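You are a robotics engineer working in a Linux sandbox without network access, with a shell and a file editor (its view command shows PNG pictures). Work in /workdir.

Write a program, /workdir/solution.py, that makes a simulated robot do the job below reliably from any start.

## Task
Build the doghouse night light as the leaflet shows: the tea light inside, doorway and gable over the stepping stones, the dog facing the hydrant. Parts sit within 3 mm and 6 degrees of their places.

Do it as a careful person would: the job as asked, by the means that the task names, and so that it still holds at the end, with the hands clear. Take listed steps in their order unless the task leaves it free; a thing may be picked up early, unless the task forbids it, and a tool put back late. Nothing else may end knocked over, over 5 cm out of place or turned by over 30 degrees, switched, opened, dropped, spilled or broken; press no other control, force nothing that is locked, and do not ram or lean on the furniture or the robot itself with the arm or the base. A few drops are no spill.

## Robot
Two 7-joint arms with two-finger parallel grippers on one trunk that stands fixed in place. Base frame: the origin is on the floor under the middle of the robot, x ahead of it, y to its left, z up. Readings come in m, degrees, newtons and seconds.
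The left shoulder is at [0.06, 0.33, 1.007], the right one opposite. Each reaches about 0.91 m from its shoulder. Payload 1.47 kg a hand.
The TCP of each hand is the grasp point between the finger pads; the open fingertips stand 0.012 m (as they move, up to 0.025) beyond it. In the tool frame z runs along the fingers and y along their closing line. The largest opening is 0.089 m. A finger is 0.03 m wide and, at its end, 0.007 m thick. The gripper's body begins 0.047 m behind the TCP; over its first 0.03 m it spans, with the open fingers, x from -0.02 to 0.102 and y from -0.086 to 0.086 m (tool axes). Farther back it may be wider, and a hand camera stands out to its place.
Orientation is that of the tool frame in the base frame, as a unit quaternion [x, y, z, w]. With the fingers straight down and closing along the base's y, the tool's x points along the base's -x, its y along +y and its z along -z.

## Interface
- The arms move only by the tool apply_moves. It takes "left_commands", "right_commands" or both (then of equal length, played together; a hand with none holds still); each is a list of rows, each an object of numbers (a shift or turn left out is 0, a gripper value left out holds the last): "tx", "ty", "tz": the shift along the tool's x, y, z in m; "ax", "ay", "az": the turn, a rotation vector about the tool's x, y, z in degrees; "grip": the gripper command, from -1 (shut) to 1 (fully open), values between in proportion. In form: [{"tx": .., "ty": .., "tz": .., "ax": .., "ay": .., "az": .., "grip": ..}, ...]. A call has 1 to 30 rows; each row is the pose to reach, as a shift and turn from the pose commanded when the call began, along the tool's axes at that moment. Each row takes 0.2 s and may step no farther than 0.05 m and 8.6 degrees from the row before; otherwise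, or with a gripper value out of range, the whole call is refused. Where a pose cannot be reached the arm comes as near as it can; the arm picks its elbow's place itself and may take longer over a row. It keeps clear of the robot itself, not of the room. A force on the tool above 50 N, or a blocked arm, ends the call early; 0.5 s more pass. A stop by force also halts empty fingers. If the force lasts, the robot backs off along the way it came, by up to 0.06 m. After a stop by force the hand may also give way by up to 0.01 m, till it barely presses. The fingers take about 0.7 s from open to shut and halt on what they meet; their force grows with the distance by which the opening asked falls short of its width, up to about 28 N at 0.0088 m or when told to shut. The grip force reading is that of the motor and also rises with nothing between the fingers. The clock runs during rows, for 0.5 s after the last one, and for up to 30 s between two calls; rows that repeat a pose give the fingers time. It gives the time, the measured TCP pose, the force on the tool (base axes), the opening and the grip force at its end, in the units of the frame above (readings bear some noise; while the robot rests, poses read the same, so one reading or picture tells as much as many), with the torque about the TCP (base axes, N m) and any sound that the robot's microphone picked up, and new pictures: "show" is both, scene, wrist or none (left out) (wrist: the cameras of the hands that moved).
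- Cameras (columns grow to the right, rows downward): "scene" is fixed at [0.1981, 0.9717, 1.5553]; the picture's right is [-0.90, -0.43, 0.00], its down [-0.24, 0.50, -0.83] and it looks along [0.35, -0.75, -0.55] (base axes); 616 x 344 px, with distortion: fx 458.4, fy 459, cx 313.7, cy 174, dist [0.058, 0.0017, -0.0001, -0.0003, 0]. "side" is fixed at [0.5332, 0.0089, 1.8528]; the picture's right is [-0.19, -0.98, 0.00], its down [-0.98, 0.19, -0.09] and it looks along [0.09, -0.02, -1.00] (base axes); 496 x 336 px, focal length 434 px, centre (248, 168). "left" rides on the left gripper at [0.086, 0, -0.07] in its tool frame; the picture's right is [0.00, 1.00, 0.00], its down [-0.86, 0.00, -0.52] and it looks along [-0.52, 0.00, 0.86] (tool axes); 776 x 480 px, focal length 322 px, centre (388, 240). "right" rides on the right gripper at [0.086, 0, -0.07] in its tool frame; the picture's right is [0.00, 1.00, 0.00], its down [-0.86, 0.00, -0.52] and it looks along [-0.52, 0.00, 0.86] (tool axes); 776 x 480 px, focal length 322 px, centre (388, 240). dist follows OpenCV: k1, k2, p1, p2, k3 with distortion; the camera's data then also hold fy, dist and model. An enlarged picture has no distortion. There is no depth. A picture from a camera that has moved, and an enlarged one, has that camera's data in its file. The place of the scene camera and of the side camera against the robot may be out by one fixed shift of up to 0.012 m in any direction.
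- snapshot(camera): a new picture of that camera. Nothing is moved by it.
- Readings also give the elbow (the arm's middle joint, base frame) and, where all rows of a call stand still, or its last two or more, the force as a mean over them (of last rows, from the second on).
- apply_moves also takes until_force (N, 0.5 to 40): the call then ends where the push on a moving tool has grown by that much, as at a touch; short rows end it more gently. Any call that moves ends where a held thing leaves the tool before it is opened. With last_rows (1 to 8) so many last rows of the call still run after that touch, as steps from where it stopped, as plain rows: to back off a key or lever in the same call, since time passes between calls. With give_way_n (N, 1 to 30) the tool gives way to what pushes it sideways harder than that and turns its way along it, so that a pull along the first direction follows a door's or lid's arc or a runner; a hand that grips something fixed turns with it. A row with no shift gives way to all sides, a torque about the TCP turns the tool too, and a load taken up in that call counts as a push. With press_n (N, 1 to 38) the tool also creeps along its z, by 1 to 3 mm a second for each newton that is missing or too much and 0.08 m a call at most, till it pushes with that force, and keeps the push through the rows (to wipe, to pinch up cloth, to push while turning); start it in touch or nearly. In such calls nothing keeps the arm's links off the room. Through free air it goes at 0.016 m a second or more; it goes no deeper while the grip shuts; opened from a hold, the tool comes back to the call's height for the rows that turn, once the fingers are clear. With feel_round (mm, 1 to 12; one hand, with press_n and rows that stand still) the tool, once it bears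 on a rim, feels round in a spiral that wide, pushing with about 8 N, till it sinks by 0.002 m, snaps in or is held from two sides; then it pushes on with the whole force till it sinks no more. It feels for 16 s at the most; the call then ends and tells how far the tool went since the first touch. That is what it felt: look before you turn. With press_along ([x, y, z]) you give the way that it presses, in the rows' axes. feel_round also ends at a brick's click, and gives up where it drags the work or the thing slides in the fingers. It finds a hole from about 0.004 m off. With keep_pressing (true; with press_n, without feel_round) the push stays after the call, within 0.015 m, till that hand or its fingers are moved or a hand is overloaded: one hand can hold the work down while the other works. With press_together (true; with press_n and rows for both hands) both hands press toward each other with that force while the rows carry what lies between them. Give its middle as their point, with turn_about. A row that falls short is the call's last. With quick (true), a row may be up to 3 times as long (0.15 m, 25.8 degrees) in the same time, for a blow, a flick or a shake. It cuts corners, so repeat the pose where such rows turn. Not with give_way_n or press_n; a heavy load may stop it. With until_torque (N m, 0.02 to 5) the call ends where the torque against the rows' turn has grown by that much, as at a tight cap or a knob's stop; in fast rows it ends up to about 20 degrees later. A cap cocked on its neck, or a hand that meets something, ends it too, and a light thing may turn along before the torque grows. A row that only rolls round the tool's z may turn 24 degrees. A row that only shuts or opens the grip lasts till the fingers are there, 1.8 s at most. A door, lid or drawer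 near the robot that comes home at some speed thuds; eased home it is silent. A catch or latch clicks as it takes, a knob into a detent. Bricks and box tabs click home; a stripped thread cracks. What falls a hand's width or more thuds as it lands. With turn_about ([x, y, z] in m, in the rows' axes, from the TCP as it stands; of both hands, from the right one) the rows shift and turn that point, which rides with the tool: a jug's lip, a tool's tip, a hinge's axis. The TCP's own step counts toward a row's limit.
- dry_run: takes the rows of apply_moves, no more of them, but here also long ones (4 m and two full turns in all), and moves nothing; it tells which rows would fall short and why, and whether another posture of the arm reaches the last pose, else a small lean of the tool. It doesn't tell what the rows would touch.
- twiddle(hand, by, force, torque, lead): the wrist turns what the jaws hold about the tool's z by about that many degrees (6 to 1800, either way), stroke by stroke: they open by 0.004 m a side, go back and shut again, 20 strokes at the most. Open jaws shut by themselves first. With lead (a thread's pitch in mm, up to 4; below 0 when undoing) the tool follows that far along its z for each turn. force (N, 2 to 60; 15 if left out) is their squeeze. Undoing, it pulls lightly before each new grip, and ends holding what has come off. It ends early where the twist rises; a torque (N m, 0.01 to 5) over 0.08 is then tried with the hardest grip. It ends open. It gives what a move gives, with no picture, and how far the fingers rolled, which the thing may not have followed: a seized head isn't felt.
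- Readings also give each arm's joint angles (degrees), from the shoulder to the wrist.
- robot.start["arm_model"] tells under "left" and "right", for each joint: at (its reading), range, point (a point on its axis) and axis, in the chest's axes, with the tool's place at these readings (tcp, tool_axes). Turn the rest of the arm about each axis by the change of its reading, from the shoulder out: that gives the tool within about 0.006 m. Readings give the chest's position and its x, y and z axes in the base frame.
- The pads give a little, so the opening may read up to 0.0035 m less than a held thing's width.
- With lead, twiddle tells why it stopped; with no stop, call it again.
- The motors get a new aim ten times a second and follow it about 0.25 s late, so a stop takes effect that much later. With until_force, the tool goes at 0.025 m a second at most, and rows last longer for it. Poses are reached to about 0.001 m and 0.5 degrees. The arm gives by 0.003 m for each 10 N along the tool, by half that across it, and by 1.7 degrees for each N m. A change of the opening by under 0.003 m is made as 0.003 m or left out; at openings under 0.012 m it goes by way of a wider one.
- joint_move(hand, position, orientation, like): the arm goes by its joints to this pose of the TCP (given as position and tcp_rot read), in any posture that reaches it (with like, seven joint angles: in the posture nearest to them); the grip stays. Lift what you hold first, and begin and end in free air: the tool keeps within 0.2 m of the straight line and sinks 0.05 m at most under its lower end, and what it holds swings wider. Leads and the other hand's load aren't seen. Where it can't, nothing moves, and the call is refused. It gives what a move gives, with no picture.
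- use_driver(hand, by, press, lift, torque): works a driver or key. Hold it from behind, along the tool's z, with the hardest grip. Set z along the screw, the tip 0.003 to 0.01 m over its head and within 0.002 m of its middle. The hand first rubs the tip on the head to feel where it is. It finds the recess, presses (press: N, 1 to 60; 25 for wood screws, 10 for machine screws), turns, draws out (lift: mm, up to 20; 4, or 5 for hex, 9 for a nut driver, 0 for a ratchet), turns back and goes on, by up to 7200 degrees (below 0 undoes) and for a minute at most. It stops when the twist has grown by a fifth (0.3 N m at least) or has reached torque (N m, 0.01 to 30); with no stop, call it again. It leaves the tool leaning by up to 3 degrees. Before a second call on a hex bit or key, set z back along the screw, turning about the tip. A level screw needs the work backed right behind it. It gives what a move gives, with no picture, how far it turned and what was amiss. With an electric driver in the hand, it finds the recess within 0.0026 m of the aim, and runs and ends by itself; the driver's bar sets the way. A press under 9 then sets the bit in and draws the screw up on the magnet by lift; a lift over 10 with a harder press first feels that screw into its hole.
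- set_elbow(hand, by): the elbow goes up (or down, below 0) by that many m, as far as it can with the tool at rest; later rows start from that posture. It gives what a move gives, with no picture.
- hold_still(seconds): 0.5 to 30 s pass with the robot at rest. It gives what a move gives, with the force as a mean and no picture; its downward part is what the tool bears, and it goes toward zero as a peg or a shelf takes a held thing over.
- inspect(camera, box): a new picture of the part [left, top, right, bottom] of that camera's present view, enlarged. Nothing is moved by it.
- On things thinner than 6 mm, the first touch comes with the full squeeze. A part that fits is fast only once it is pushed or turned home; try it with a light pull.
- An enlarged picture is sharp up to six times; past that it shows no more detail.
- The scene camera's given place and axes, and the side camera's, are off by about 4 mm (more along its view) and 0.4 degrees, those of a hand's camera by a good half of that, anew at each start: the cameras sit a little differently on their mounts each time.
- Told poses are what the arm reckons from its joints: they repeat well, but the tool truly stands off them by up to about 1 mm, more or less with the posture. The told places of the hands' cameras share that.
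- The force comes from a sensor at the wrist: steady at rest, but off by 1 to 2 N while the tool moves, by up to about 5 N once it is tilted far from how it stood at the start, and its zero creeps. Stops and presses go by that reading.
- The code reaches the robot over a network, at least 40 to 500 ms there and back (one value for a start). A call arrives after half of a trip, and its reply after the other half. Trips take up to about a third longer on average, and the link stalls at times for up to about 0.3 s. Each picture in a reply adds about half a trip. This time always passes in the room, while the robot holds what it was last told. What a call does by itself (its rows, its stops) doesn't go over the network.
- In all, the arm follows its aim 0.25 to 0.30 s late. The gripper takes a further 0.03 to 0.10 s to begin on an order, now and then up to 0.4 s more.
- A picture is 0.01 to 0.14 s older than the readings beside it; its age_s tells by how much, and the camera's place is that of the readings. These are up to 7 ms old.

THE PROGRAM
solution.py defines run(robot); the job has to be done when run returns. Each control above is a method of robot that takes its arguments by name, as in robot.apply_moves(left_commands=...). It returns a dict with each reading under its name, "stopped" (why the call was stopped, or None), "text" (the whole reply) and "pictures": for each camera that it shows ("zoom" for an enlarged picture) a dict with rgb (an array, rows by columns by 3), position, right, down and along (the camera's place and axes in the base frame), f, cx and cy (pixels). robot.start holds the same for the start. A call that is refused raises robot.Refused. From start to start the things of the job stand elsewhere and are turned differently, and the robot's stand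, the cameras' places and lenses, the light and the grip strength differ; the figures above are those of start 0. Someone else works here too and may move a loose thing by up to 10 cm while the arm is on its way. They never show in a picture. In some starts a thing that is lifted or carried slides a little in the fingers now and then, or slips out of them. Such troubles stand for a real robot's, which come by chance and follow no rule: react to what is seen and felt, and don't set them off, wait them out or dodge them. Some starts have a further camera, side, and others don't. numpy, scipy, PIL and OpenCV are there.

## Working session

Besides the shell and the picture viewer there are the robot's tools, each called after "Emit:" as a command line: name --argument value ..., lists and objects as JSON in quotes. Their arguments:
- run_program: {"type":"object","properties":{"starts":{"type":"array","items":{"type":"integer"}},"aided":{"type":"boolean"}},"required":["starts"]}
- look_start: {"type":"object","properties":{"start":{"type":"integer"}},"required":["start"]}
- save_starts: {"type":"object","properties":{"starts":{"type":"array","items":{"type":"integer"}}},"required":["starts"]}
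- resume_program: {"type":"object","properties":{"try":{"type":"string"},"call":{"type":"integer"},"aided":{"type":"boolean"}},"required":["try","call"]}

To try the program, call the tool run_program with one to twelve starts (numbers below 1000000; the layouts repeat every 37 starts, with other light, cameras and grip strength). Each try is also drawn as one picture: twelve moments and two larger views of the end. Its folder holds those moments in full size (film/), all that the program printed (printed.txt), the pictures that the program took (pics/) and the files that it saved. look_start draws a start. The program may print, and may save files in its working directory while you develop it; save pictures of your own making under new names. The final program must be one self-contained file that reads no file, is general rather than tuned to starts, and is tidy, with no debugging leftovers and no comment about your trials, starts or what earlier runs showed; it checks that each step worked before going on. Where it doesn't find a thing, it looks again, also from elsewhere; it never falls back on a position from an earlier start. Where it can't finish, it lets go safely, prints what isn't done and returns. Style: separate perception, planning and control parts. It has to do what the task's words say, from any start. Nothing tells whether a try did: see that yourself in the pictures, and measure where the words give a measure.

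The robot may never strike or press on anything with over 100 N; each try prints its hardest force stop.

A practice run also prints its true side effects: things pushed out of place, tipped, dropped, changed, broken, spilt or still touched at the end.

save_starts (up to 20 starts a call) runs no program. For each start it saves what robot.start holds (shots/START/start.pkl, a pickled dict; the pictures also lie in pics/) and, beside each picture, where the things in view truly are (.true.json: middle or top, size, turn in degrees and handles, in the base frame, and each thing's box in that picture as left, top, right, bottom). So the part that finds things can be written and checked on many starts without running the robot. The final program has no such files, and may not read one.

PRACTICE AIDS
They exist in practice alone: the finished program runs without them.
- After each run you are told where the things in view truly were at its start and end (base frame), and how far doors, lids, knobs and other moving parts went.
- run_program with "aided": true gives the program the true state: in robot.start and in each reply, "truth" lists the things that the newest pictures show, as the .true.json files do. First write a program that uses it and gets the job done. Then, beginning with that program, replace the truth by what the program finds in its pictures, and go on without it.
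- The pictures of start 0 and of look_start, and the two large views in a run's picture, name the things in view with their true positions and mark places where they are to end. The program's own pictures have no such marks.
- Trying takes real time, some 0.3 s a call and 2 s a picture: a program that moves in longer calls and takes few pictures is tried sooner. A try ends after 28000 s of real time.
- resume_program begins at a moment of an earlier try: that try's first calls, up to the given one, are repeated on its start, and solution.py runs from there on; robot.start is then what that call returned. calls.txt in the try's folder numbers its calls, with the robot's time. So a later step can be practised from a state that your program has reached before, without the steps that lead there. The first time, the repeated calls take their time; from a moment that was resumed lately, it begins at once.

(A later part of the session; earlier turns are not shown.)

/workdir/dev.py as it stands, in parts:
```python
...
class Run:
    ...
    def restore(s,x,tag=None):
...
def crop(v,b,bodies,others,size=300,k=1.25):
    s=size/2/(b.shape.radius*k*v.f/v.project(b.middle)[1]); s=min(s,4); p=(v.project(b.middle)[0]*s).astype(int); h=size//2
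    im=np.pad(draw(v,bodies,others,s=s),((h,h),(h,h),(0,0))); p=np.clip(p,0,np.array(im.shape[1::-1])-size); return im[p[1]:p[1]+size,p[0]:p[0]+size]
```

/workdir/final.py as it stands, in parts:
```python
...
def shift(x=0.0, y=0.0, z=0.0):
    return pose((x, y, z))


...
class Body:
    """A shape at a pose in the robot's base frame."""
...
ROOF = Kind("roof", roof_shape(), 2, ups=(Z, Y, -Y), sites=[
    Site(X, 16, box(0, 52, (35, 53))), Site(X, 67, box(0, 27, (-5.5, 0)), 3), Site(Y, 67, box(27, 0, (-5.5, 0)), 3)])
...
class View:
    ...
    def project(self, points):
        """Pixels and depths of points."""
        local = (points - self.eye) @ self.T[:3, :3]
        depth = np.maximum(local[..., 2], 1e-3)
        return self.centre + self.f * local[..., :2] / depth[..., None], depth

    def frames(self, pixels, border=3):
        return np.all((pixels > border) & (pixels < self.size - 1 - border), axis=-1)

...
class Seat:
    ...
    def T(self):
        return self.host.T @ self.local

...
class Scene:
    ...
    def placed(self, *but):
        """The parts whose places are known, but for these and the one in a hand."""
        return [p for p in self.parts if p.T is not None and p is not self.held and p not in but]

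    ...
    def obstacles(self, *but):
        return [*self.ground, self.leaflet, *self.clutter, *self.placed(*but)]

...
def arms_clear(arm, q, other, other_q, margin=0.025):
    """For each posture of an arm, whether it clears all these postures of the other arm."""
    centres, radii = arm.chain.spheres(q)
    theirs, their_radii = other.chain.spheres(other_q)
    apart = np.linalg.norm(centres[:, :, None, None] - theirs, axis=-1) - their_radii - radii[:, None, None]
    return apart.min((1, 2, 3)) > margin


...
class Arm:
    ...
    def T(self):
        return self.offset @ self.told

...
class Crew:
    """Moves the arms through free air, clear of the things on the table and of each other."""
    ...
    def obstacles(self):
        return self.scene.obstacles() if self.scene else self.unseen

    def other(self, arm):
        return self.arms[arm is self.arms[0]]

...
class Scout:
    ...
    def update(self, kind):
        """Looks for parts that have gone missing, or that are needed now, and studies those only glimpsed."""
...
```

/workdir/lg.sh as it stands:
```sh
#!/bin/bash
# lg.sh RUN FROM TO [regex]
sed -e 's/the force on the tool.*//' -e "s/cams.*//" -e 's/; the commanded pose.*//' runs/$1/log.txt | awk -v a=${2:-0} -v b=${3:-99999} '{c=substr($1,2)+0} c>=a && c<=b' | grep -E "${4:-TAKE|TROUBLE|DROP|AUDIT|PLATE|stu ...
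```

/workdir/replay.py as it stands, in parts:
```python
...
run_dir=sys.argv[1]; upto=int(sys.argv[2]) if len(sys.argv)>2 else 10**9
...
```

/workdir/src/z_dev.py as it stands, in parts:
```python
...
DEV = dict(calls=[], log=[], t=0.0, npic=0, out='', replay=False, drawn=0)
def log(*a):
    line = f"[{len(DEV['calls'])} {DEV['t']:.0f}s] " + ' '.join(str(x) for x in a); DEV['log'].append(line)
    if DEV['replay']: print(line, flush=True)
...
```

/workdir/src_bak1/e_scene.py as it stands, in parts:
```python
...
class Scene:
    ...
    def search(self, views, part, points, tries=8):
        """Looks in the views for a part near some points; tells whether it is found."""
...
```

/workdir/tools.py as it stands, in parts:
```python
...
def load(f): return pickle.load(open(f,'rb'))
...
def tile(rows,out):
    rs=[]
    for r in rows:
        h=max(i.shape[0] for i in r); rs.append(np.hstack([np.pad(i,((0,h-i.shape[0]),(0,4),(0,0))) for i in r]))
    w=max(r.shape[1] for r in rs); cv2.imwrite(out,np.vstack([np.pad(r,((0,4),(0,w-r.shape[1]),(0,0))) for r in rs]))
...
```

```bash
cd /workdir && W=170 ./lg.sh 015_start10 100 1000 | head -130
```

```text
[104 268s] TAKE house post right at [95, -244, 22] w18 lean 0/0 cost 3.1 -> seat [-40, 40, 0]
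[124 309s] TAKE house post right at [95, -294, 22] w18 lean 0/0 cost 2.9 -> seat [35, -35, 0]
[140 341s] TAKE house post right at [95, -345, 23] w18 lean 0/0 cost 3.0 -> seat [-40, -35, 0]
[170 410s] TAKE window wall left at [90, 150, 15] w5 lean 0/0 cost 3.1 -> seat [35, 3, 0]
[189 461s] TAKE window wall left at [90, 245, 15] w5 lean 0/0 cost 2.7 -> seat [-3, 40, 0]
[195 475s] TROUBLE stopped in row 10 (left hand): the held thing left the tool
[201 489s] search 1s [('window wall', ([90, 246, 15], 0, np.float64(0.91)))]
[205 500s] study window wall 2 [90, 246, 14] tilt 0 moved 0.3 0deg credit 0.92
[211 516s] AUDIT 3 of 6 unbuilt [] 1.1s
[211 516s] TAKE window wall left at [90, 246, 14] w5 lean 0/0 cost 3.4 -> seat [-3, 40, 0]
[229 555s] TAKE window wall left at [90, 340, 15] w5 lean 0/0 cost 3.0 -> seat [-3, -35, 0]
[237 576s] DROP window wall at [693. 395. 890.]
[240 580s] TROUBLE the left arm was stopped on its way: the held thing left the tool (practice)
[246 594s] search 1s [('window wall', ([55, 340, -9], 106, np.float64(0.88)))]
[250 606s] study window wall 2 [55, 340, -9] tilt 106 moved 0.2 0deg credit 0.94
[256 623s] AUDIT 3 of 7 unbuilt [] 1.2s
[256 623s] TAKE window wall left at [55, 340, -9] w65 lean 14/60 cost 18.0 -> rack [90, 340, -18]
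[264 644s] DROP window wall at [693. 394. 834.]
[267 649s] TROUBLE the left arm was stopped on its way: the held thing left the tool (practice)
[269 654s]    unfold left True [-59.  -1.  42. 137. -45. -22.  35.]
[275 667s] search 1s [('window wall', ([82, 340, 22], 90, np.float64(0.9)))]
[279 678s] study window wall 2 [82, 340, 21] tilt 90 moved 0.4 0deg credit 0.72
[281 684s] AUDIT 1 of 7 unbuilt [] 0.2s
[281 684s] TAKE window wall left at [82, 340, 21] w5 lean 61/30 cost 10.6 -> seat [-3, -35, 0]
[282 691s] TROUBLE the left arm finds no way
[288 706s] AUDIT 3 of 7 unbuilt [] 1.3s
[288 706s] TAKE window wall left at [82, 340, 21] w5 lean 61/30 cost 13.1 -> seat [-3, -35, 0]
[297 739s] DROP window wall at [598.  20. 890.]
[301 741s] TROUBLE it slipped out of the jaws
[307 754s] search 3s [('window wall', ([-2, 40, 33], 90, np.float64(0.47)))]
[313 779s] study window wall 2 [-2, 40, 33] tilt 90 moved 0.2 0deg credit 0.57
[321 806s] AUDIT 3 of 7 unbuilt [] 1.3s
[321 806s]    plan 14s True
[321 806s] TAKE window wall left at [35, 2, 33] w5 lean 0/0 cost 2.8 -> rack [90, 150, -18]
[325 831s] TROUBLE something is not where it was
[331 844s] search 1s [('window wall', ([33, 46, 32], 180, np.float64(0.67)))]
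[335 854s] study window wall 2 [30, 46, 31] tilt 89 moved 3.6 89deg credit 0.63
[341 865s] PLATE MOVED (34.39 5.52 0.16 | -0.06 0.02 -1.78)
[341 865s] AUDIT 3 of 7 unbuilt [('house post', [68, -31, 0]), ('window wall', [69, 7, 0])] 2.0s
[346 883s] study house post 2 LOST
[350 892s] study window wall 2 [76, 8, 33] tilt 1 moved 8.1 13deg credit 0.75
[356 907s] search 1s [('house post', ([171, -24, -21], 90, np.float64(0.75)))]
[360 919s] study house post 2 [172, -25, -21] tilt 90 moved 0.6 1deg credit 0.83
[360 919s] TAKE house post left at [172, -25, -21] w18 lean 30/30 cost 6.6 -> mat [-158, -70, -11]
[380 972s] study house post 2 [-135, -56, -11] tilt 90 moved 1.0 1deg credit 0.83
[380 972s] TAKE house post right at [-135, -56, -11] w18 lean 30/60 cost 10.8 -> seat [68, -31, 0]
[380 972s] TROUBLE the right arm finds no way
[386 985s] AUDIT 3 of 5 unbuilt [] 0.9s
[386 985s] TAKE house post right at [-135, -56, -11] w18 lean 30/60 cost 14.0 -> seat [68, -31, 0]
[395 1015s]    elbow left [ 37. -44. -43. 135. -36.  68.  30.] -> [  3. -31. -19. 137. -13.  58.  11.]
[404 1032s] TAKE window wall left at [76, 8, 33] w5 lean 15/15 cost 3.4 -> seat [69, 7, 0]
[425 1082s]    plan 14s True
[425 1082s] TAKE window wall left at [69, 7, 33] w5 lean 15/15 cost 2.5 -> rack [90, 150, -18]
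[432 1111s] DROP window wall at [683. 123. 908.]
[435 1116s] TROUBLE the left arm was stopped on its way: the held thing left the tool (practice)
[442 1132s] search 1s [('window wall', ([33, -19, 25], 90, np.float64(0.86)))]
[446 1142s] study window wall 2 [34, -20, 25] tilt 90 moved 0.2 0deg credit 0.88
[452 1157s] AUDIT 3 of 6 unbuilt [] 0.9s
[452 1157s] TAKE window wall right at [34, -20, 25] w5 lean 60/45 cost 23.7 -> seat [31, -29, 0]
[463 1190s]    unfold right True [ 47.   0. -29. 136. -47. -21. -20.]
[475 1219s]    plan 17s True
[475 1219s] TAKE window wall left at [31, -29, 33] w5 lean 1/0 cost 3.1 -> rack [90, 245, -18]
[494 1282s] TAKE window wall left at [90, 246, 14] w5 lean 0/0 cost 2.4 -> seat [69, 7, 0]
[502 1303s] DROP window wall at [691. 301. 927.]
[505 1308s] TROUBLE the left arm was stopped on its way: the held thing left the tool (practice)
[511 1321s] search 1s [('window wall', ([55, 263, -9], 105, np.float64(0.88)))]
[515 1332s] study window wall 2 [55, 262, -9] tilt 90 moved 0.3 90deg credit 0.94
[521 1346s] AUDIT 3 of 6 unbuilt [] 1.1s
[521 1346s] TAKE window wall left at [55, 262, -9] w65 lean 16/0 cost 9.8 -> mat [-111, -79, -18]
[546 1408s] study window wall 2 [-135, -57, -17] tilt 90 moved 0.8 90deg credit 0.95
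[546 1408s] TAKE window wall left at [-135, -57, -17] w65 lean 60/30 cost 24.5 -> rack [90, 150, -18]
[553 1428s] TROUBLE stopped in row 8 (left hand): 
[557 1441s] study window wall 2 [-135, -57, -17] tilt 89 moved 0.8 1deg credit 0.93
[563 1454s] AUDIT 3 of 6 unbuilt [] 1.4s
[563 1454s] TAKE window wall left at [-135, -57, -17] w65 lean 46/45 cost 22.2 -> rack [90, 150, -18]
[580 1500s] TROUBLE stopped in row 4 (left hand): 
[580 1500s] SET DOWN window wall
[582 1503s] REFUSED joint_move it found no way there; nothing moved
[582 1503s]    unfold left False [ 141.   11. -130.  133.  -12.   11.   25.]
[606 1544s]    unfold left True [ 153.   17. -140.  138.   -6.   14.   20.]
[611 1558s] AUDIT 3 of 6 unbuilt [] 1.1s
[611 1558s] TAKE window wall left at [90, 150, 15] w5 lean 0/0 cost 2.9 -> seat [69, 7, 0]
[630 1604s]    plan 15s True
[630 1604s] TAKE window wall left at [70, 7, 33] w5 lean 0/0 cost 2.4 -> rack [90, 150, -18]
[646 1650s] TAKE window wall left at [90, 150, 14] w5 lean 0/0 cost 3.0 -> seat [31, -29, 0]
[664 1695s]    plan 20s True
[664 1695s] TAKE window wall left at [31, -30, 33] w5 lean 0/0 cost 2.7 -> rack [90, 245, -18]
[681 1754s] TAKE window wall left at [90, 246, 15] w5 lean 1/0 cost 2.3 -> seat [69, 7, 0]
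[700 1802s]    plan 19s True
[700 1802s] TAKE window wall left at [69, 7, 33] w5 lean 0/0 cost 2.2 -> rack [90, 150, -18]
[716 1853s] TAKE window wall left at [90, 150, 14] w5 lean 0/0 cost 2.5 -> seat [31, -29, 0]
[737 1906s]    plan 20s True
[737 1906s] TAKE window wall left at [29, -29, 31] w5 lean 1/0 cost 2.7 -> rack [90, 245, -18]
[752 1955s] TAKE window wall left at [90, 245, 14] w5 lean 0/0 cost 2.2 -> seat [69, 7, 0]
[770 2002s]    plan 17s True
[770 2002s] TAKE window wall left at [69, 6, 33] w5 lean 1/0 cost 2.1 -> rack [90, 150, -18]
[791 2064s]    elbow right [-13.  74.  65.  61.  -3.  46.  -6.] -> [  4.  59.  24.  59.  46.  54. -26.]
[801 2084s] TAKE window wall left at [90, 150, 15] w5 lean 0/0 cost 2.5 -> seat [31, -29, 0]
[819 2129s]    plan 20s True
[819 2129s] TAKE window wall left at [31, -30, 33] w5 lean 0/0 cost 2.6 -> rack [90, 245, -18]
[836 2189s] TAKE window wall left at [90, 246, 15] w5 lean 1/0 cost 2.2 -> seat [69, 7, 0]
[855 2238s]    plan 18s True
[855 2238s] TAKE window wall left at [70, 6, 33] w5 lean 0/0 cost 2.1 -> rack [90, 150, -18]
[871 2287s] TAKE window wall left at [90, 150, 14] w5 lean 0/0 cost 2.5 -> seat [31, -29, 0]
[892 2335s]    plan 21s True
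[892 2335s] TAKE window wall left at [31, -30, 33] w5 lean 0/0 cost 2.6 -> rack [90, 245, -18]
[912 2396s] TAKE window wall left at [90, 246, 14] w5 lean 0/0 cost 2.2 -> seat [69, 7, 0]
[929 2435s]    plan 17s True
[929 2435s] TAKE window wall left at [69, 6, 33] w5 lean 1/0 cost 2.1 -> rack [90, 150, -18]
[945 2483s] TAKE window wall left at [90, 150, 14] w5 lean 0/0 cost 2.5 -> seat [31, -29, 0]
[985 2584s]   seated False arm said (1.24 -0.17 -1.73 | -0.29 0.64 0.61) seen (1.23 -1.05 -1.99 | -0.05 0.51 2.15) credit 0.28
[985 2584s] TROUBLE it does not sit right
[989 2597s] study window wall 2 LOST
[996 2618s] search 1s [('window wall', ([138, 114, -18], 92, np.float64(0.83)))]
[1000 2632s] study window wall 2 [138, 114, -18] tilt 89 moved 0.5 1deg credit 0.91
```

```bash
cd /workdir && export OMP_NUM_THREADS=1 && cat > sv.py <<'E'
# sv.py RUN:CALL[:TAG] ... : crops round the house for each view of a snapshot
exec(open('/workdir/dev.py').read())
import sys
rows=[]
for arg in sys.argv[1:]:
    name,call,*rest=arg.split(':'); R=Run(name); sc,vs,a=R.restore(int(call),rest[0] if rest and rest[0] else None)
    k=float(rest[1]) if len(rest)>1 else 1.0
    b=Body(ROOF.shape,sc.plate.T@shift(0,-0.03,0.0)); 
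    vs=[v for v in vs if v.frames(v.project(b.middle)[0])][:4]
    rows.append([crop(v,b,sc.placed() if len(rest)>2 else [],sc.obstacles(),400,1.3*k) for v in vs]+[np.zeros((400,400,3),np.uint8)]*(4-len(vs)))
tile(rows,'tmp/o.png')
E
python3 sv.py 015_start10:307 015_start10:321 015_start17:332 015_start17:361
```

```text
(no output)
```

View /workdir/tmp/o.png

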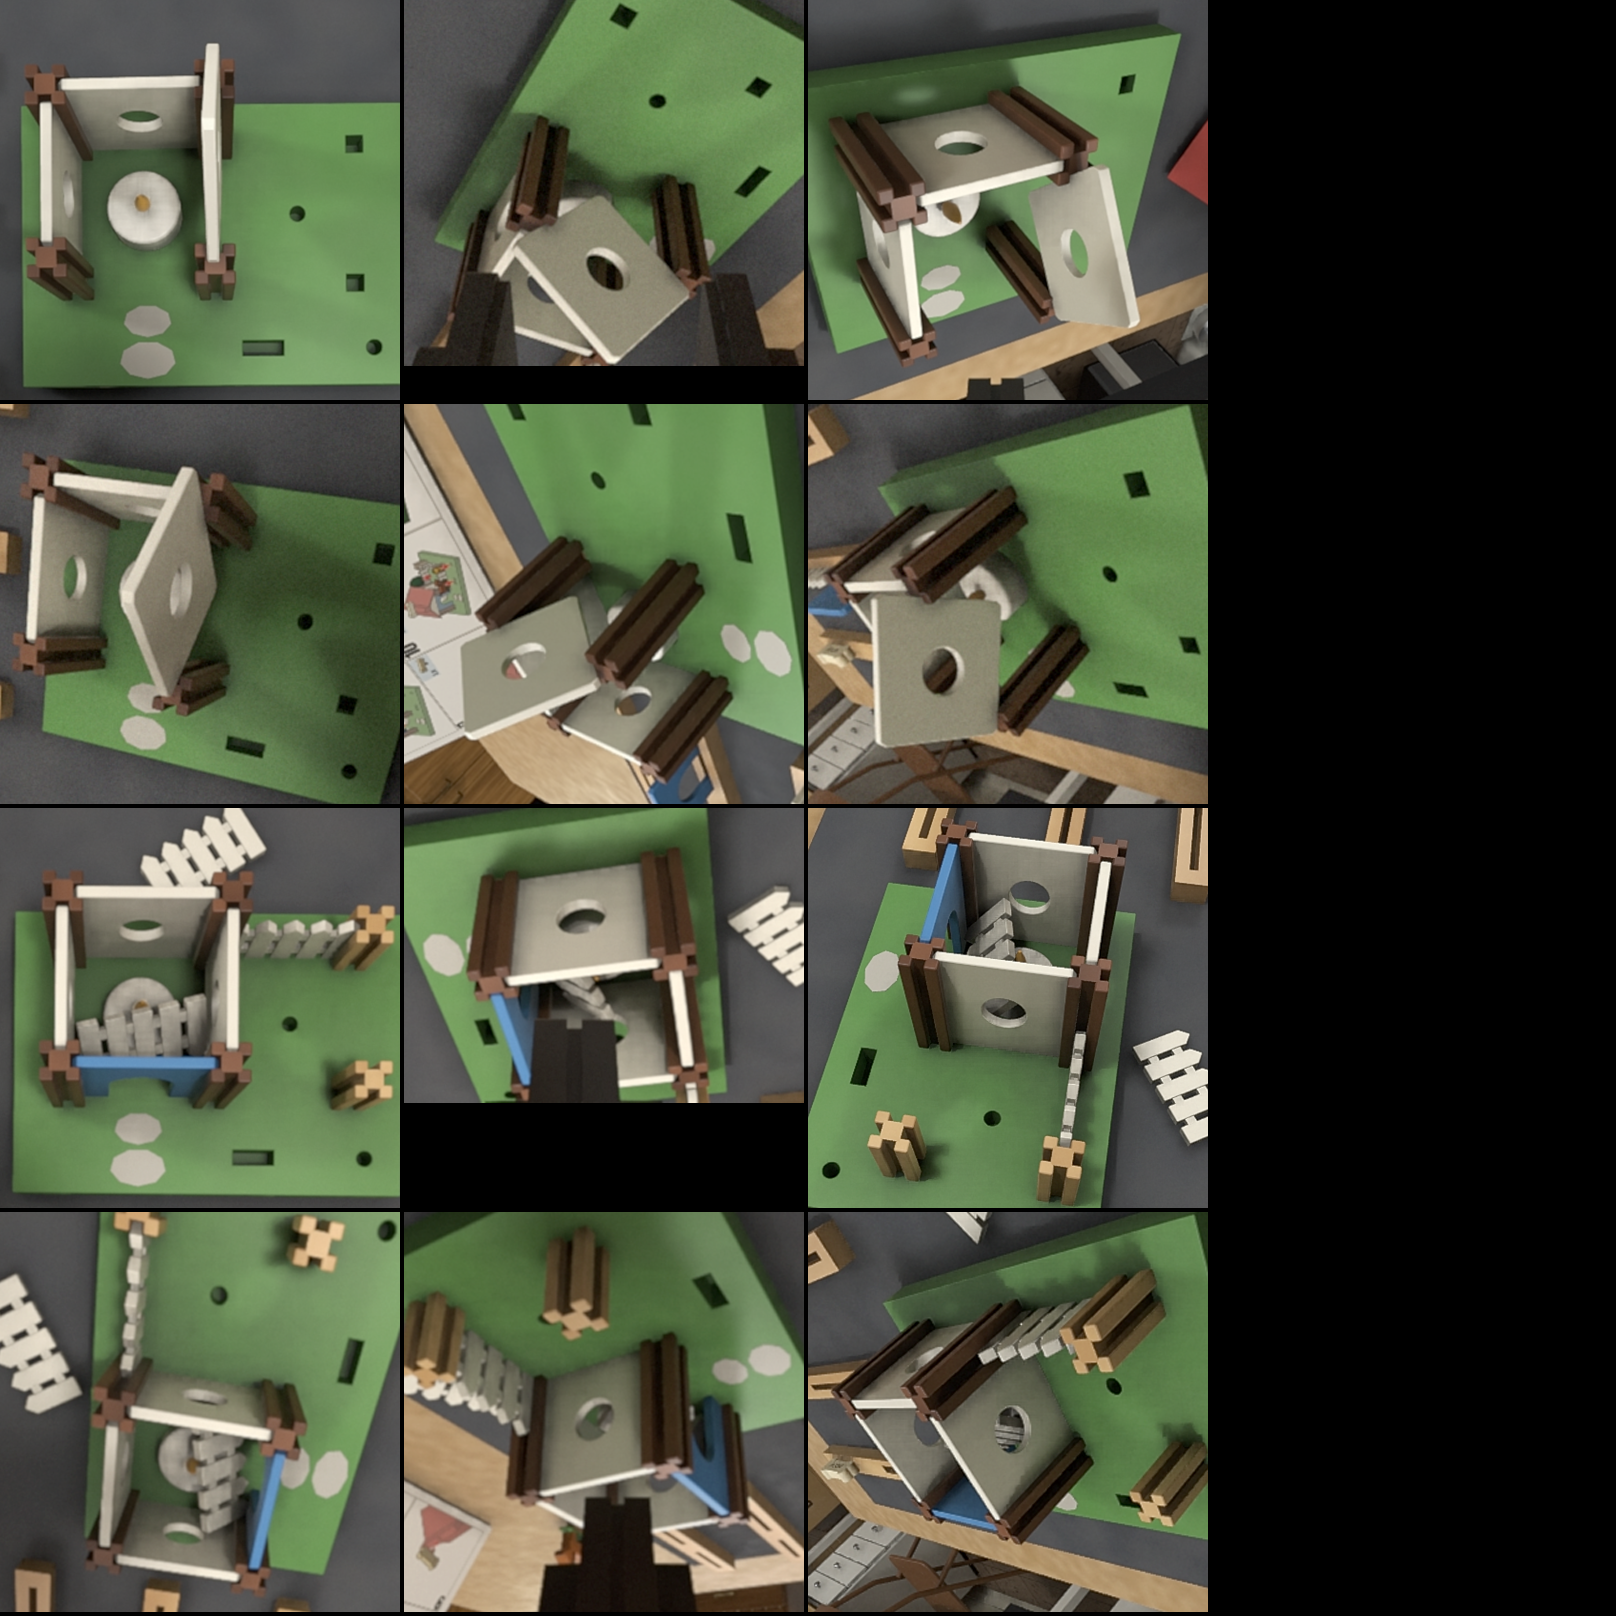

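```bash
cd /workdir && cat > tmp/slips.py <<'E'
import pickle,glob,re,numpy as np
for d in sorted(glob.glob('/workdir/runs/01[345]*')):
    rec=pickle.load(open(d+'/rec.pkl','rb')); calls=rec['calls']; log=open(d+'/log.txt').read()
    takes=[(int(m[1]),m[2]) for m in re.finditer(r'\[(\d+) \d+s\] TAKE (.*)',log)]
    for i,(n,kw,r) in enumerate(calls):
        if 'left the tool' in str(r.get('stopped')):
            side=re.search(r'\((\w+) hand\)',r['stopped'])[1]
            j=max(k for k in range(i) if calls[k][0]=='apply_moves' and calls[k][1].get(side+'_commands',[{}])[0].get('grip')==-1)
            p0,p1=np.array(calls[j][2][side+'_position']),np.array(r[side+'_position'])
            t=[x for c,x in takes if c<=i][-1]
            print(d[-11:],i,f"dt {r['time_s']-calls[j][2]['time_s']:.0f} calls {i-j} up {1e3*(p1-p0)[2]:.0f} side {1e3*np.linalg.norm((p1-p0)[:2]):.0f} gf {calls[j][2][side+'_grip_force']} w {calls[j][2][side+'_grip_width']*1e3:.1f}", 'own' if side+'_commands' in kw else 'other', t[:95])
E
python3 tmp/slips.py
```

```text
/013_start1 310 dt 2 calls 1 up 25 side 0 gf 21.1 w 5.3 own picket fence left at [5, 245, -1] w5 lean 0/0 cost 2.6 -> seat [-40, -73, 0]
/014_start1 250 dt 2 calls 1 up 33 side 1 gf 21.5 w 5.3 own picket fence left at [-85, 150, -1] w5 lean 0/0 cost 2.9 -> seat [35, -73, 0]
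014_start25 379 dt 7 calls 2 up 33 side 0 gf 26.4 w 4.8 other picket fence left at [-86, 150, -1] w5 lean 1/0 cost 2.6 -> seat [-40, -72, 0]
014_start25 488 dt 9 calls 3 up 92 side 187 gf 27.6 w 33.9 own tree right at [56, -481, 11] w34 lean 15/15 cost 3.8 -> seat [-3, -79, 0]
014_start25 652 dt 13 calls 3 up 280 side 243 gf 27.3 w 58.8 own dog left at [-57, 462, -24] w60 lean 30/30 cost 18.4 -> mat [-34, -214, -13]
/014_start3 276 dt 2 calls 1 up 25 side 0 gf 26.5 w 5.3 own picket fence left at [5, 245, -1] w5 lean 1/0 cost 3.1 -> seat [-40, -72, 0]
/014_start3 326 dt 13 calls 3 up 138 side 273 gf 26.2 w 4.8 own picket fence left at [5, 340, -1] w5 lean 0/0 cost 2.7 -> seat [-2, -110, 0]
/014_start4 199 dt 5 calls 2 up 33 side 1 gf 26.6 w 5.3 other window wall left at [90, 245, 14] w5 lean 0/0 cost 2.4 -> seat [-2, 40, 0]
/014_start4 379 dt 4 calls 2 up 99 side 2 gf 27.9 w 16.0 own roof right at [-8, -240, 10] w16 lean 0/0 cost 2.9 -> seat [-2, 3, 66]
015_start10 194 dt 3 calls 1 up 33 side 0 gf 26.6 w 4.8 own window wall left at [90, 245, 15] w5 lean 0/0 cost 2.7 -> seat [-3, 40, 0]
015_start10 1094 dt 12 calls 3 up 138 side 9 gf 26.5 w 4.8 own window wall left at [90, 341, 14] w5 lean 15/15 cost 3.0 -> seat [66, 5, 0]
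015_start10 2528 dt 5 calls 2 up 176 side 36 gf 26.3 w 4.8 own window wall left at [90, 150, 15] w5 lean 30/30 cost 6.9 -> seat [27, -30, 0]
015_start10 2763 dt 10 calls 2 up 15 side 284 gf 26.9 w 5.2 own window wall left at [27, -30, 33] w5 lean 0/0 cost 5.5 -> rack [90, 245, -18]
015_start10 4055 dt 9 calls 2 up 16 side 150 gf 26.7 w 5.2 own window wall left at [68, 4, 33] w5 lean 15/15 cost 3.7 -> rack [90, 150, -18]
015_start10 4117 dt 11 calls 3 up 90 side 100 gf 27.1 w 4.8 own window wall left at [90, 245, 14] w5 lean 15/15 cost 3.8 -> seat [67, 4, 0]
015_start10 4936 dt 9 calls 3 up 85 side 167 gf 26.8 w 4.8 own window wall left at [90, 341, 15] w5 lean 15/15 cost 6.1 -> seat [67, 4, 0]
015_start10 5130 dt 2 calls 1 up 36 side 0 gf 25.9 w 4.8 own window wall left at [28, -31, 33] w5 lean 0/0 cost 5.5 -> rack [90, 245, -18]
015_start10 5431 dt 3 calls 1 up 34 side 1 gf 26.9 w 5.2 own window wall left at [90, 150, 15] w5 lean 30/30 cost 9.8 -> seat [30, -32, 0]
015_start10 5564 dt 107 calls 45 up 23 side 1 gf 27.0 w 5.2 own window wall left at [90, 149, 14] w5 lean 0/0 cost 6.6 -> seat [30, -32, 0]
015_start10 5653 dt 3 calls 1 up 34 side 1 gf 26.7 w 4.8 own window wall left at [90, 150, 14] w5 lean 15/15 cost 10.3 -> seat [30, -32, 0]
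015_start10 5654 dt 4 calls 2 up 36 side 4 gf 26.7 w 4.8 own window wall left at [90, 150, 14] w5 lean 15/15 cost 10.3 -> seat [30, -32, 0]
015_start11 647 dt 6 calls 2 up 96 side 228 gf 24.9 w 33.7 own tree left at [-69, -448, -4] w34 lean 46/45 cost 11.6 -> seat [-3, -79, 0]
015_start12 500 dt 2 calls 1 up 27 side 0 gf 26.7 w 4.8 own picket fence left at [90, 151, -1] w5 lean 15/15 cost 4.2 -> seat [-3, -110, 0]
015_start12 592 dt 4 calls 2 up 41 side 19 gf 27.3 w 33.5 own tree right at [-127, -206, -3] w34 lean 45/45 cost 9.6 -> seat [-3, -79, 0]
015_start12 665 dt 6 calls 2 up 88 side 311 gf 27.6 w 18.5 own hydrant right at [110, -491, -7] w20 lean 15/15 cost 8.5 -> seat [-75, -120, 0]
015_start13 520 dt 2 calls 3 up 16 side 13 gf 22.1 w 0.0 own tree right at [-11, -201, -2] w34 lean 30/60 cost 11.2 -> seat [-3, -79, 0]
/015_start7 152 dt 3 calls 1 up 33 side 1 gf 21.9 w 4.7 own window wall left at [90, 150, 15] w5 lean 15/15 cost 3.5 -> seat [35, 3, 0]
/015_start7 389 dt 1 calls 1 up 10 side 2 gf 16.5 w 0.0 own tree right at [32, -586, -14] w34 lean 30/60 cost 12.5 -> seat [-3, -79, 0]
/015_start8 398 dt 2 calls 1 up 18 side 1 gf 27.9 w 33.9 own picket fence right at [7, -69, 20] w34 lean 18/15 cost 15.2 -> mat [-82, -369, -17]
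/015_start8 479 dt 5 calls 2 up 84 side 220 gf 27.7 w 65.3 own picket fence right at [69, 151, -9] w65 lean 20/15 cost 15.1 -> mat [-75, -368, -18]
/015_start8 507 dt 10 calls 3 up 161 side 72 gf 27.7 w 64.7 own picket fence right at [142, 0, -20] w65 lean 32/45 cost 17.7 -> rack [5, 245, -18]
/015_start8 533 dt 7 calls 2 up 35 side 454 gf 28.6 w 33.9 own picket fence right at [124, 29, -17] w34 lean 15/15 cost 17.0 -> mat [-83, -370, -17]
/015_start8 960 dt 4 calls 2 up 124 side 9 gf 26.9 w 5.2 own window wall left at [6, -40, 32] w5 lean 32/60 cost 11.7 -> rack [5, 340, -18]
/015_start8 1242 dt 2 calls 1 up 33 side 0 gf 27.1 w 4.9 own window wall left at [5, 245, 15] w5 lean 0/0 cost 2.1 -> rack [5, 340, -18]
/015_start8 1287 dt 3 calls 1 up 34 side 0 gf 26.7 w 4.9 own window wall left at [4, 340, 15] w5 lean 15/15 cost 2.5 -> rack [5, 245, -18]
```

```bash
cd /workdir && export OMP_NUM_THREADS=1 && python3 sv.py 015_start8:755:audit:1:d 015_start8:791:study:1:d 015_start8:981:audit:1 015_start8:1063:audit:1 2>&1 | tail -3 || true; python3 sv.py 015_start8:755:audit:1:d 015_start8:791:study:1:d 015_start8:981:audit:1 015_start8:1118:audit:1
```

```text
  File "<string>", line 47, in restore
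  File "<string>", line 43, in find
StopIteration
```

View /workdir/tmp/o.png

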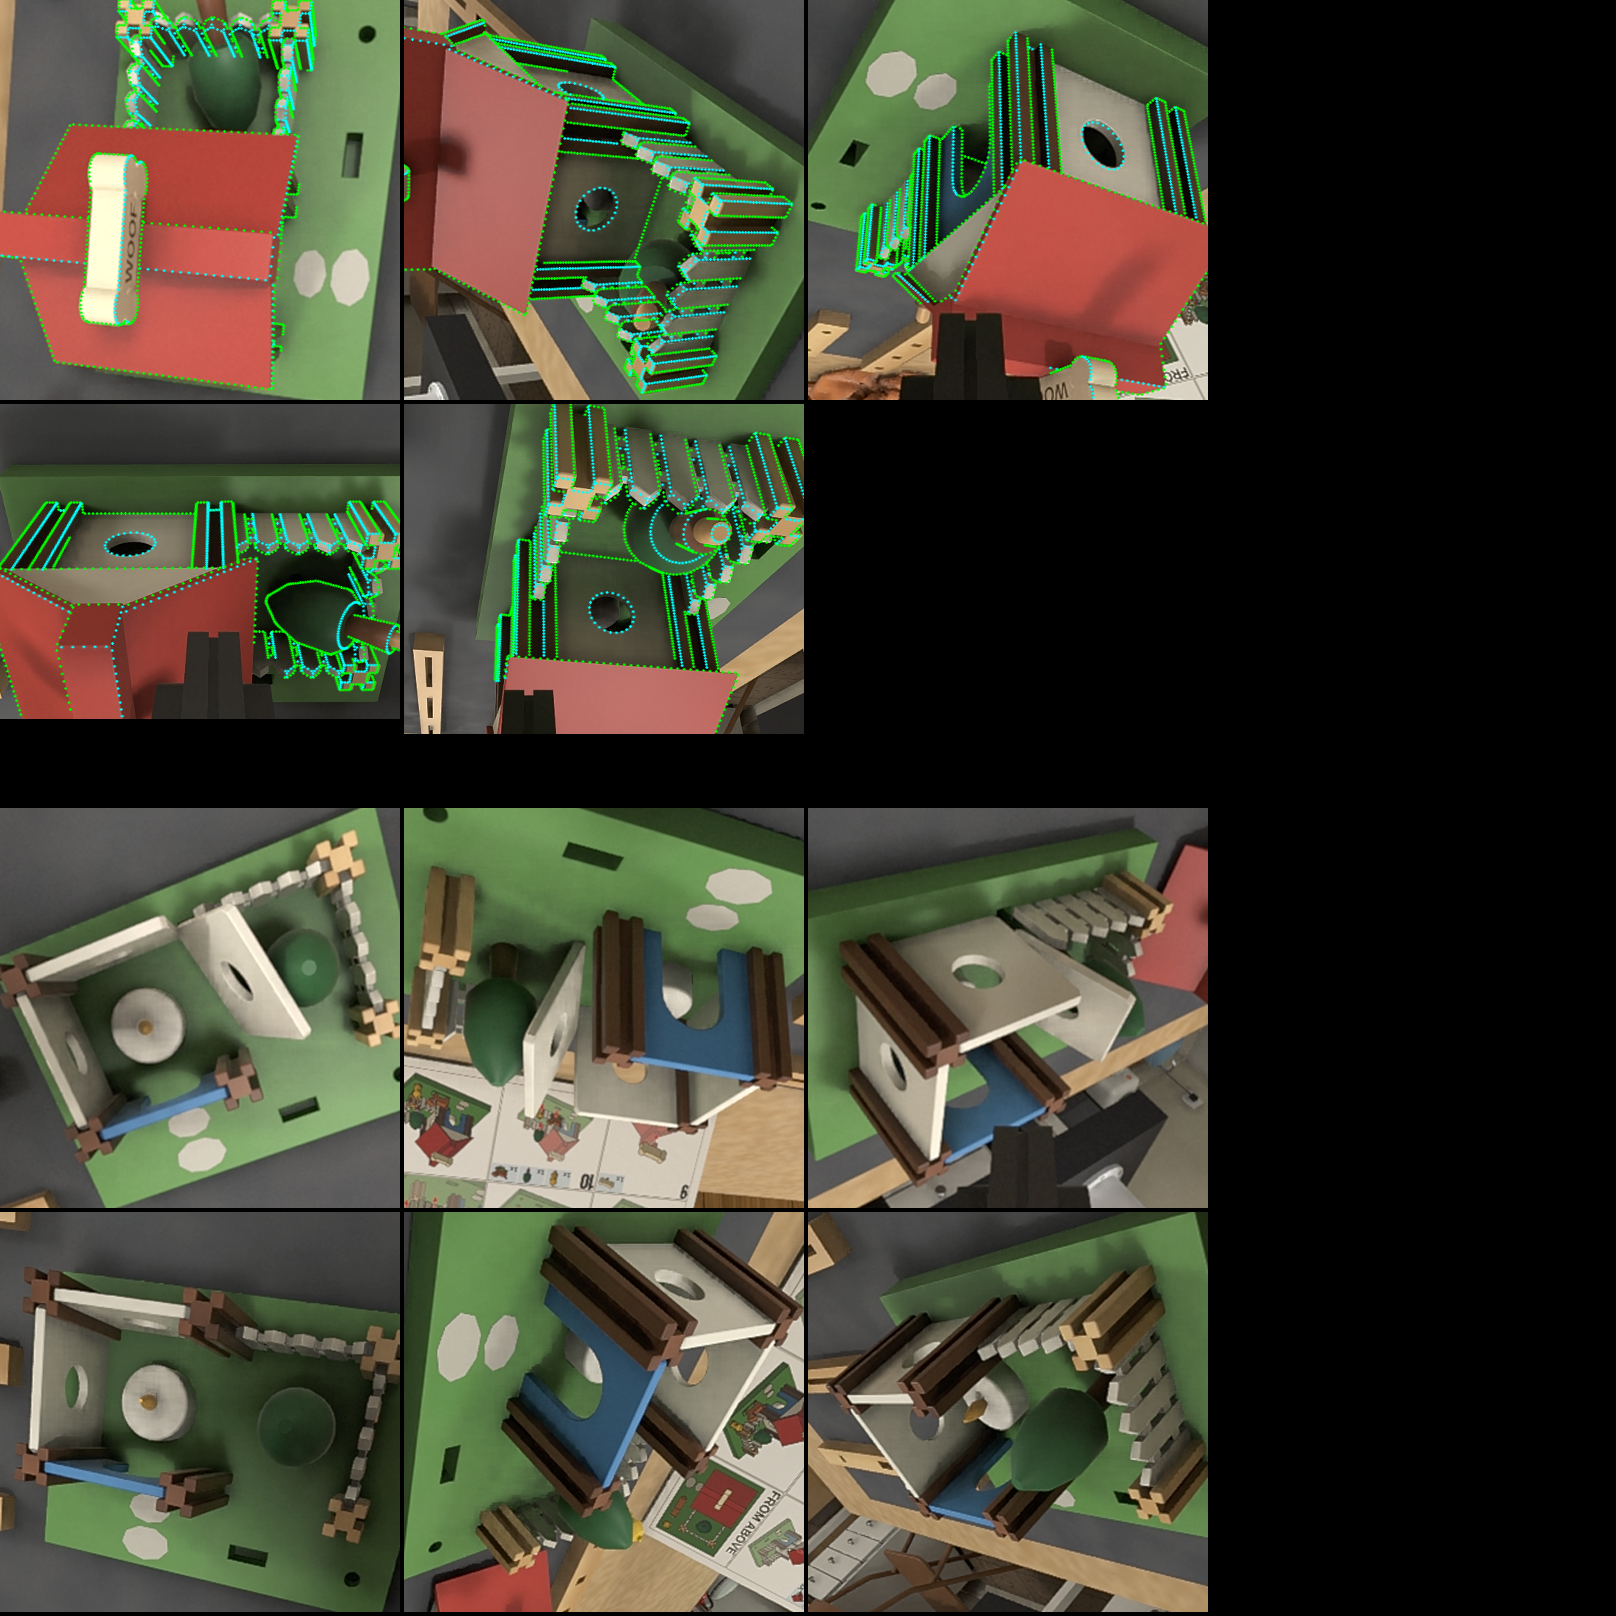

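```bash
cd /workdir && cat replay.py; ls runs/015_start17 | head; grep -c "finds no way" runs/015*/log.txt; grep -h -B2 "finds no way" runs/015_start10/log.txt | grep -E "TAKE|finds" | cut -c1-150 | head -40; cp solution.py tmp/sol015.py
```

```text
import sys,pickle,glob,cv2,numpy as np
run_dir=sys.argv[1]; upto=int(sys.argv[2]) if len(sys.argv)>2 else 10**9
src=open(run_dir+'/solution.py').read(); src=src[:src.index('# ---------------------------------------------------------------- dev hooks')]
exec(src+open('/workdir/src/z_dev.py').read())
rec=pickle.load(open(run_dir+'/rec.pkl','rb')); files=sorted(glob.glob(run_dir+'/pics/*zoom.png'),key=lambda f:int(f.split('/')[-1].split('_')[0]))
class Done(BaseException): pass
class Fake:
    class Refused(Exception): pass
    start=rec['start']; i=0; n=0
    def __getattr__(s,name):
        def call(**kw):
            if s.i>=min(upto,len(rec['calls'])): raise Done
            nm,k,r=rec['calls'][s.i]; s.i+=1; assert nm==name,(s.i,nm,name)
            if 'refused' in r: raise s.Refused(r['refused'])
            r=dict(r); pics={}
            for key,p in r['pictures'].items(): pics[key]=dict(p,rgb=cv2.imread(files[s.n])[:,:,::-1].copy()); s.n+=1
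            r['pictures']=pics; return r
        return call
DEV['replay']=True
try: run(Fake())
except Done: pass
pickle.dump(dict(start=rec['start'],calls=DEV['calls'],snaps=DEV.get('snaps')),open(run_dir+'/rec2.pkl','wb'))
calls.txt
film
film.png
log.txt
pics
printed.txt
rec.pkl
solution.py
runs/015_start10/log.txt:6
runs/015_start11/log.txt:0
runs/015_start12/log.txt:0
runs/015_start13/log.txt:0
runs/015_start14/log.txt:0
runs/015_start17/log.txt:2
runs/015_start7/log.txt:0
runs/015_start8/log.txt:3
[281 684s] TAKE window wall left at [82, 340, 21] w5 lean 61/30 cost 10.6 -> seat [-3, -35, 0]
[282 691s] TROUBLE the left arm finds no way
[380 972s] TAKE house post right at [-135, -56, -11] w18 lean 30/60 cost 10.8 -> seat [68, -31, 0]
[380 972s] TROUBLE the right arm finds no way
[1382 3663s] TROUBLE the left arm finds no way
[5190 13436s] TAKE window wall left at [90, 150, 15] w5 lean 15/15 cost 6.0 -> seat [67, 4, 0]
[5191 13440s] TROUBLE the left arm finds no way
[5193 13446s] TAKE window wall left at [90, 150, 15] w5 lean 45/45 cost 7.2 -> seat [67, 4, 0]
[5193 13446s] TROUBLE the left arm finds no way
[5351 13835s] TAKE window wall left at [90, 149, 14] w5 lean 0/0 cost 9.0 -> seat [28, -32, 0]
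[5351 13835s] TROUBLE the left arm finds no way
```

```bash
cd /workdir && export OMP_NUM_THREADS=1 && cat > tmp/noway.py <<'E'
import sys
s=open('/workdir/replay.py').read()
s=s.replace("DEV['replay']=True","""
DEV['replay']=True; _log=log
def log(*a): pass
_pp=plan_path; CASES=[]
def plan_path(arm,goal,q,obstacles,other):
    r=_pp(arm,goal,q,obstacles,other)
    if r is None and STATE.get('bring'):
        sc=STATE['crew'].scene
        st=lambda a:dict(side=a.side,q=a.q,T=a.T,opening=a.opening,load=a.load and sc.parts.index(a.load),grasp=a.grasp)
        CASES.append(dict(call=len(DEV['calls']),arm=st(arm),other=st(other),goal=goal,q=q,plate=sc.plate.T,tray=sc.tray.T,leaflet=sc.leaflet.T,parts=[p.T for p in sc.parts],clutter=[(c.shape.corners,c.T) for c in sc.clutter]))
        pickle.dump(CASES,open('/workdir/tmp/noway_'+run_dir.split('/')[-1]+'.pkl','wb')); print('case',len(DEV['calls']),flush=True)
    return r
STATE={}
_b=Crew.bring
def bring(self,arm,goal,q,postures):
    STATE.update(bring=True,crew=self)
    try: _b(self,arm,goal,q,postures)
    except Trouble as t:
        o=self.other(arm); print(len(DEV['calls']),t,'clear of other',arms_clear(arm,postures,o,o.q[None],0.01),np.degrees(arm.q).round(),np.degrees(o.q).round(),flush=True); raise
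    finally: STATE['bring']=False
Crew.bring=bring
""").replace("pickle.dump(dict(start","(dict(start")
s=s[:s.index("(dict(start")]
exec(s)
E
(timeout 550 python3 tmp/noway.py runs/015_start17 652 > tmp/n17.txt 2>&1 &) ; timeout 550 python3 tmp/noway.py runs/015_start10 382; sleep 20; cat tmp/n17.txt
```

```text
case 171
window wall: stopped in row 10 (left hand): the held thing left the tool; the commanded pose is now the measured one
238 the left arm was stopped on its way: the arm fell short clear of other [ True  True  True] [ 12.  38. -26.  72.  16.  73.  75.] [ -6. -30. -12. 137.  -8.  57.   7.]
window wall: the left arm was stopped on its way: the arm fell short
window wall: the left arm was stopped on its way: the arm fell short
 File "<string>", line 2357, in fill
  File "<string>", line 2278, in update
  File "<string>", line 2292, in search_near
  File "<string>", line 2255, in fresh_pictures
  File "<string>", line 2197, in pictures
  File "<string>", line 2608, in g
  File "<string>", line 2185, in aim
  File "<string>", line 2143, in travel
  File "<string>", line 2031, in line
  File "<string>", line 2019, in follow
  File "<string>", line 2608, in g
  File "<string>", line 2006, in command
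  File "<string>", line 2595, in call
  File "<string>", line 13, in call
AssertionError: (244, 'inspect', 'apply_moves')

picket fence: the left arm was stopped on its way: the arm fell short
279 the right arm was stopped on its way: the arm fell short clear of other [ True  True  True] [-13.  34.  28.  71.  16.  79. -92.] [-16. -29.  -4. 137.  -2.  57.   2.]

  File "<string>", line 2278, in update
  File "<string>", line 2292, in search_near
  File "<string>", line 2255, in fresh_pictures
  File "<string>", line 2197, in pictures
  File "<string>", line 2608, in g
  File "<string>", line 2185, in aim
  File "<string>", line 2141, in travel
  File "<string>", line 2608, in g
  File "<string>", line 2047, in sweep
  File "<string>", line 2019, in follow
  File "<string>", line 2608, in g
  File "<string>", line 2006, in command
  File "<string>", line 2595, in call
  File "<string>", line 13, in call
AssertionError: (280, 'inspect', 'apply_moves')
```

```bash
cd /workdir && ls && wc -l src/*.py && cat mk.sh
```

```text
data
dev.py
ed.py
final.py
lg.sh
lib0.py
mk.sh
mos.py
pics
replay.py
runs
shots
solution.py
src
src_bak1
src_bak2
start0
stitch.py
sv.py
tmp
tools.py
    94 src/a_geom.py
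   177 src/b_shape.py
   225 src/c_kit.py
   204 src/d_fit.py
   350 src/e_find.py
   289 src/e_scene.py
    54 src/explore.py
   131 src/f_robot.py
   168 src/g_motion.py
   314 src/h_plan.py
   248 src/i_arm.py
   378 src/j_build.py
    54 src/kin.py
   118 src/z_dev.py
    20 src/z_drop.py
  2824 total
#!/bin/bash
cd /workdir/src; F="a_geom.py b_shape.py c_kit.py d_fit.py e_find.py e_scene.py f_robot.py g_motion.py h_plan.py i_arm.py j_build.py"
cat $F > ../final.py
if [ "$1" = final ]; then cp ../final.py ../solution.py; else cat ../final.py z_dev.py $2 > ../solution.py; fi
python3 -c "import ast;ast.parse(open('/workdir/solution.py').read())"; wc -l ../solution.py
```

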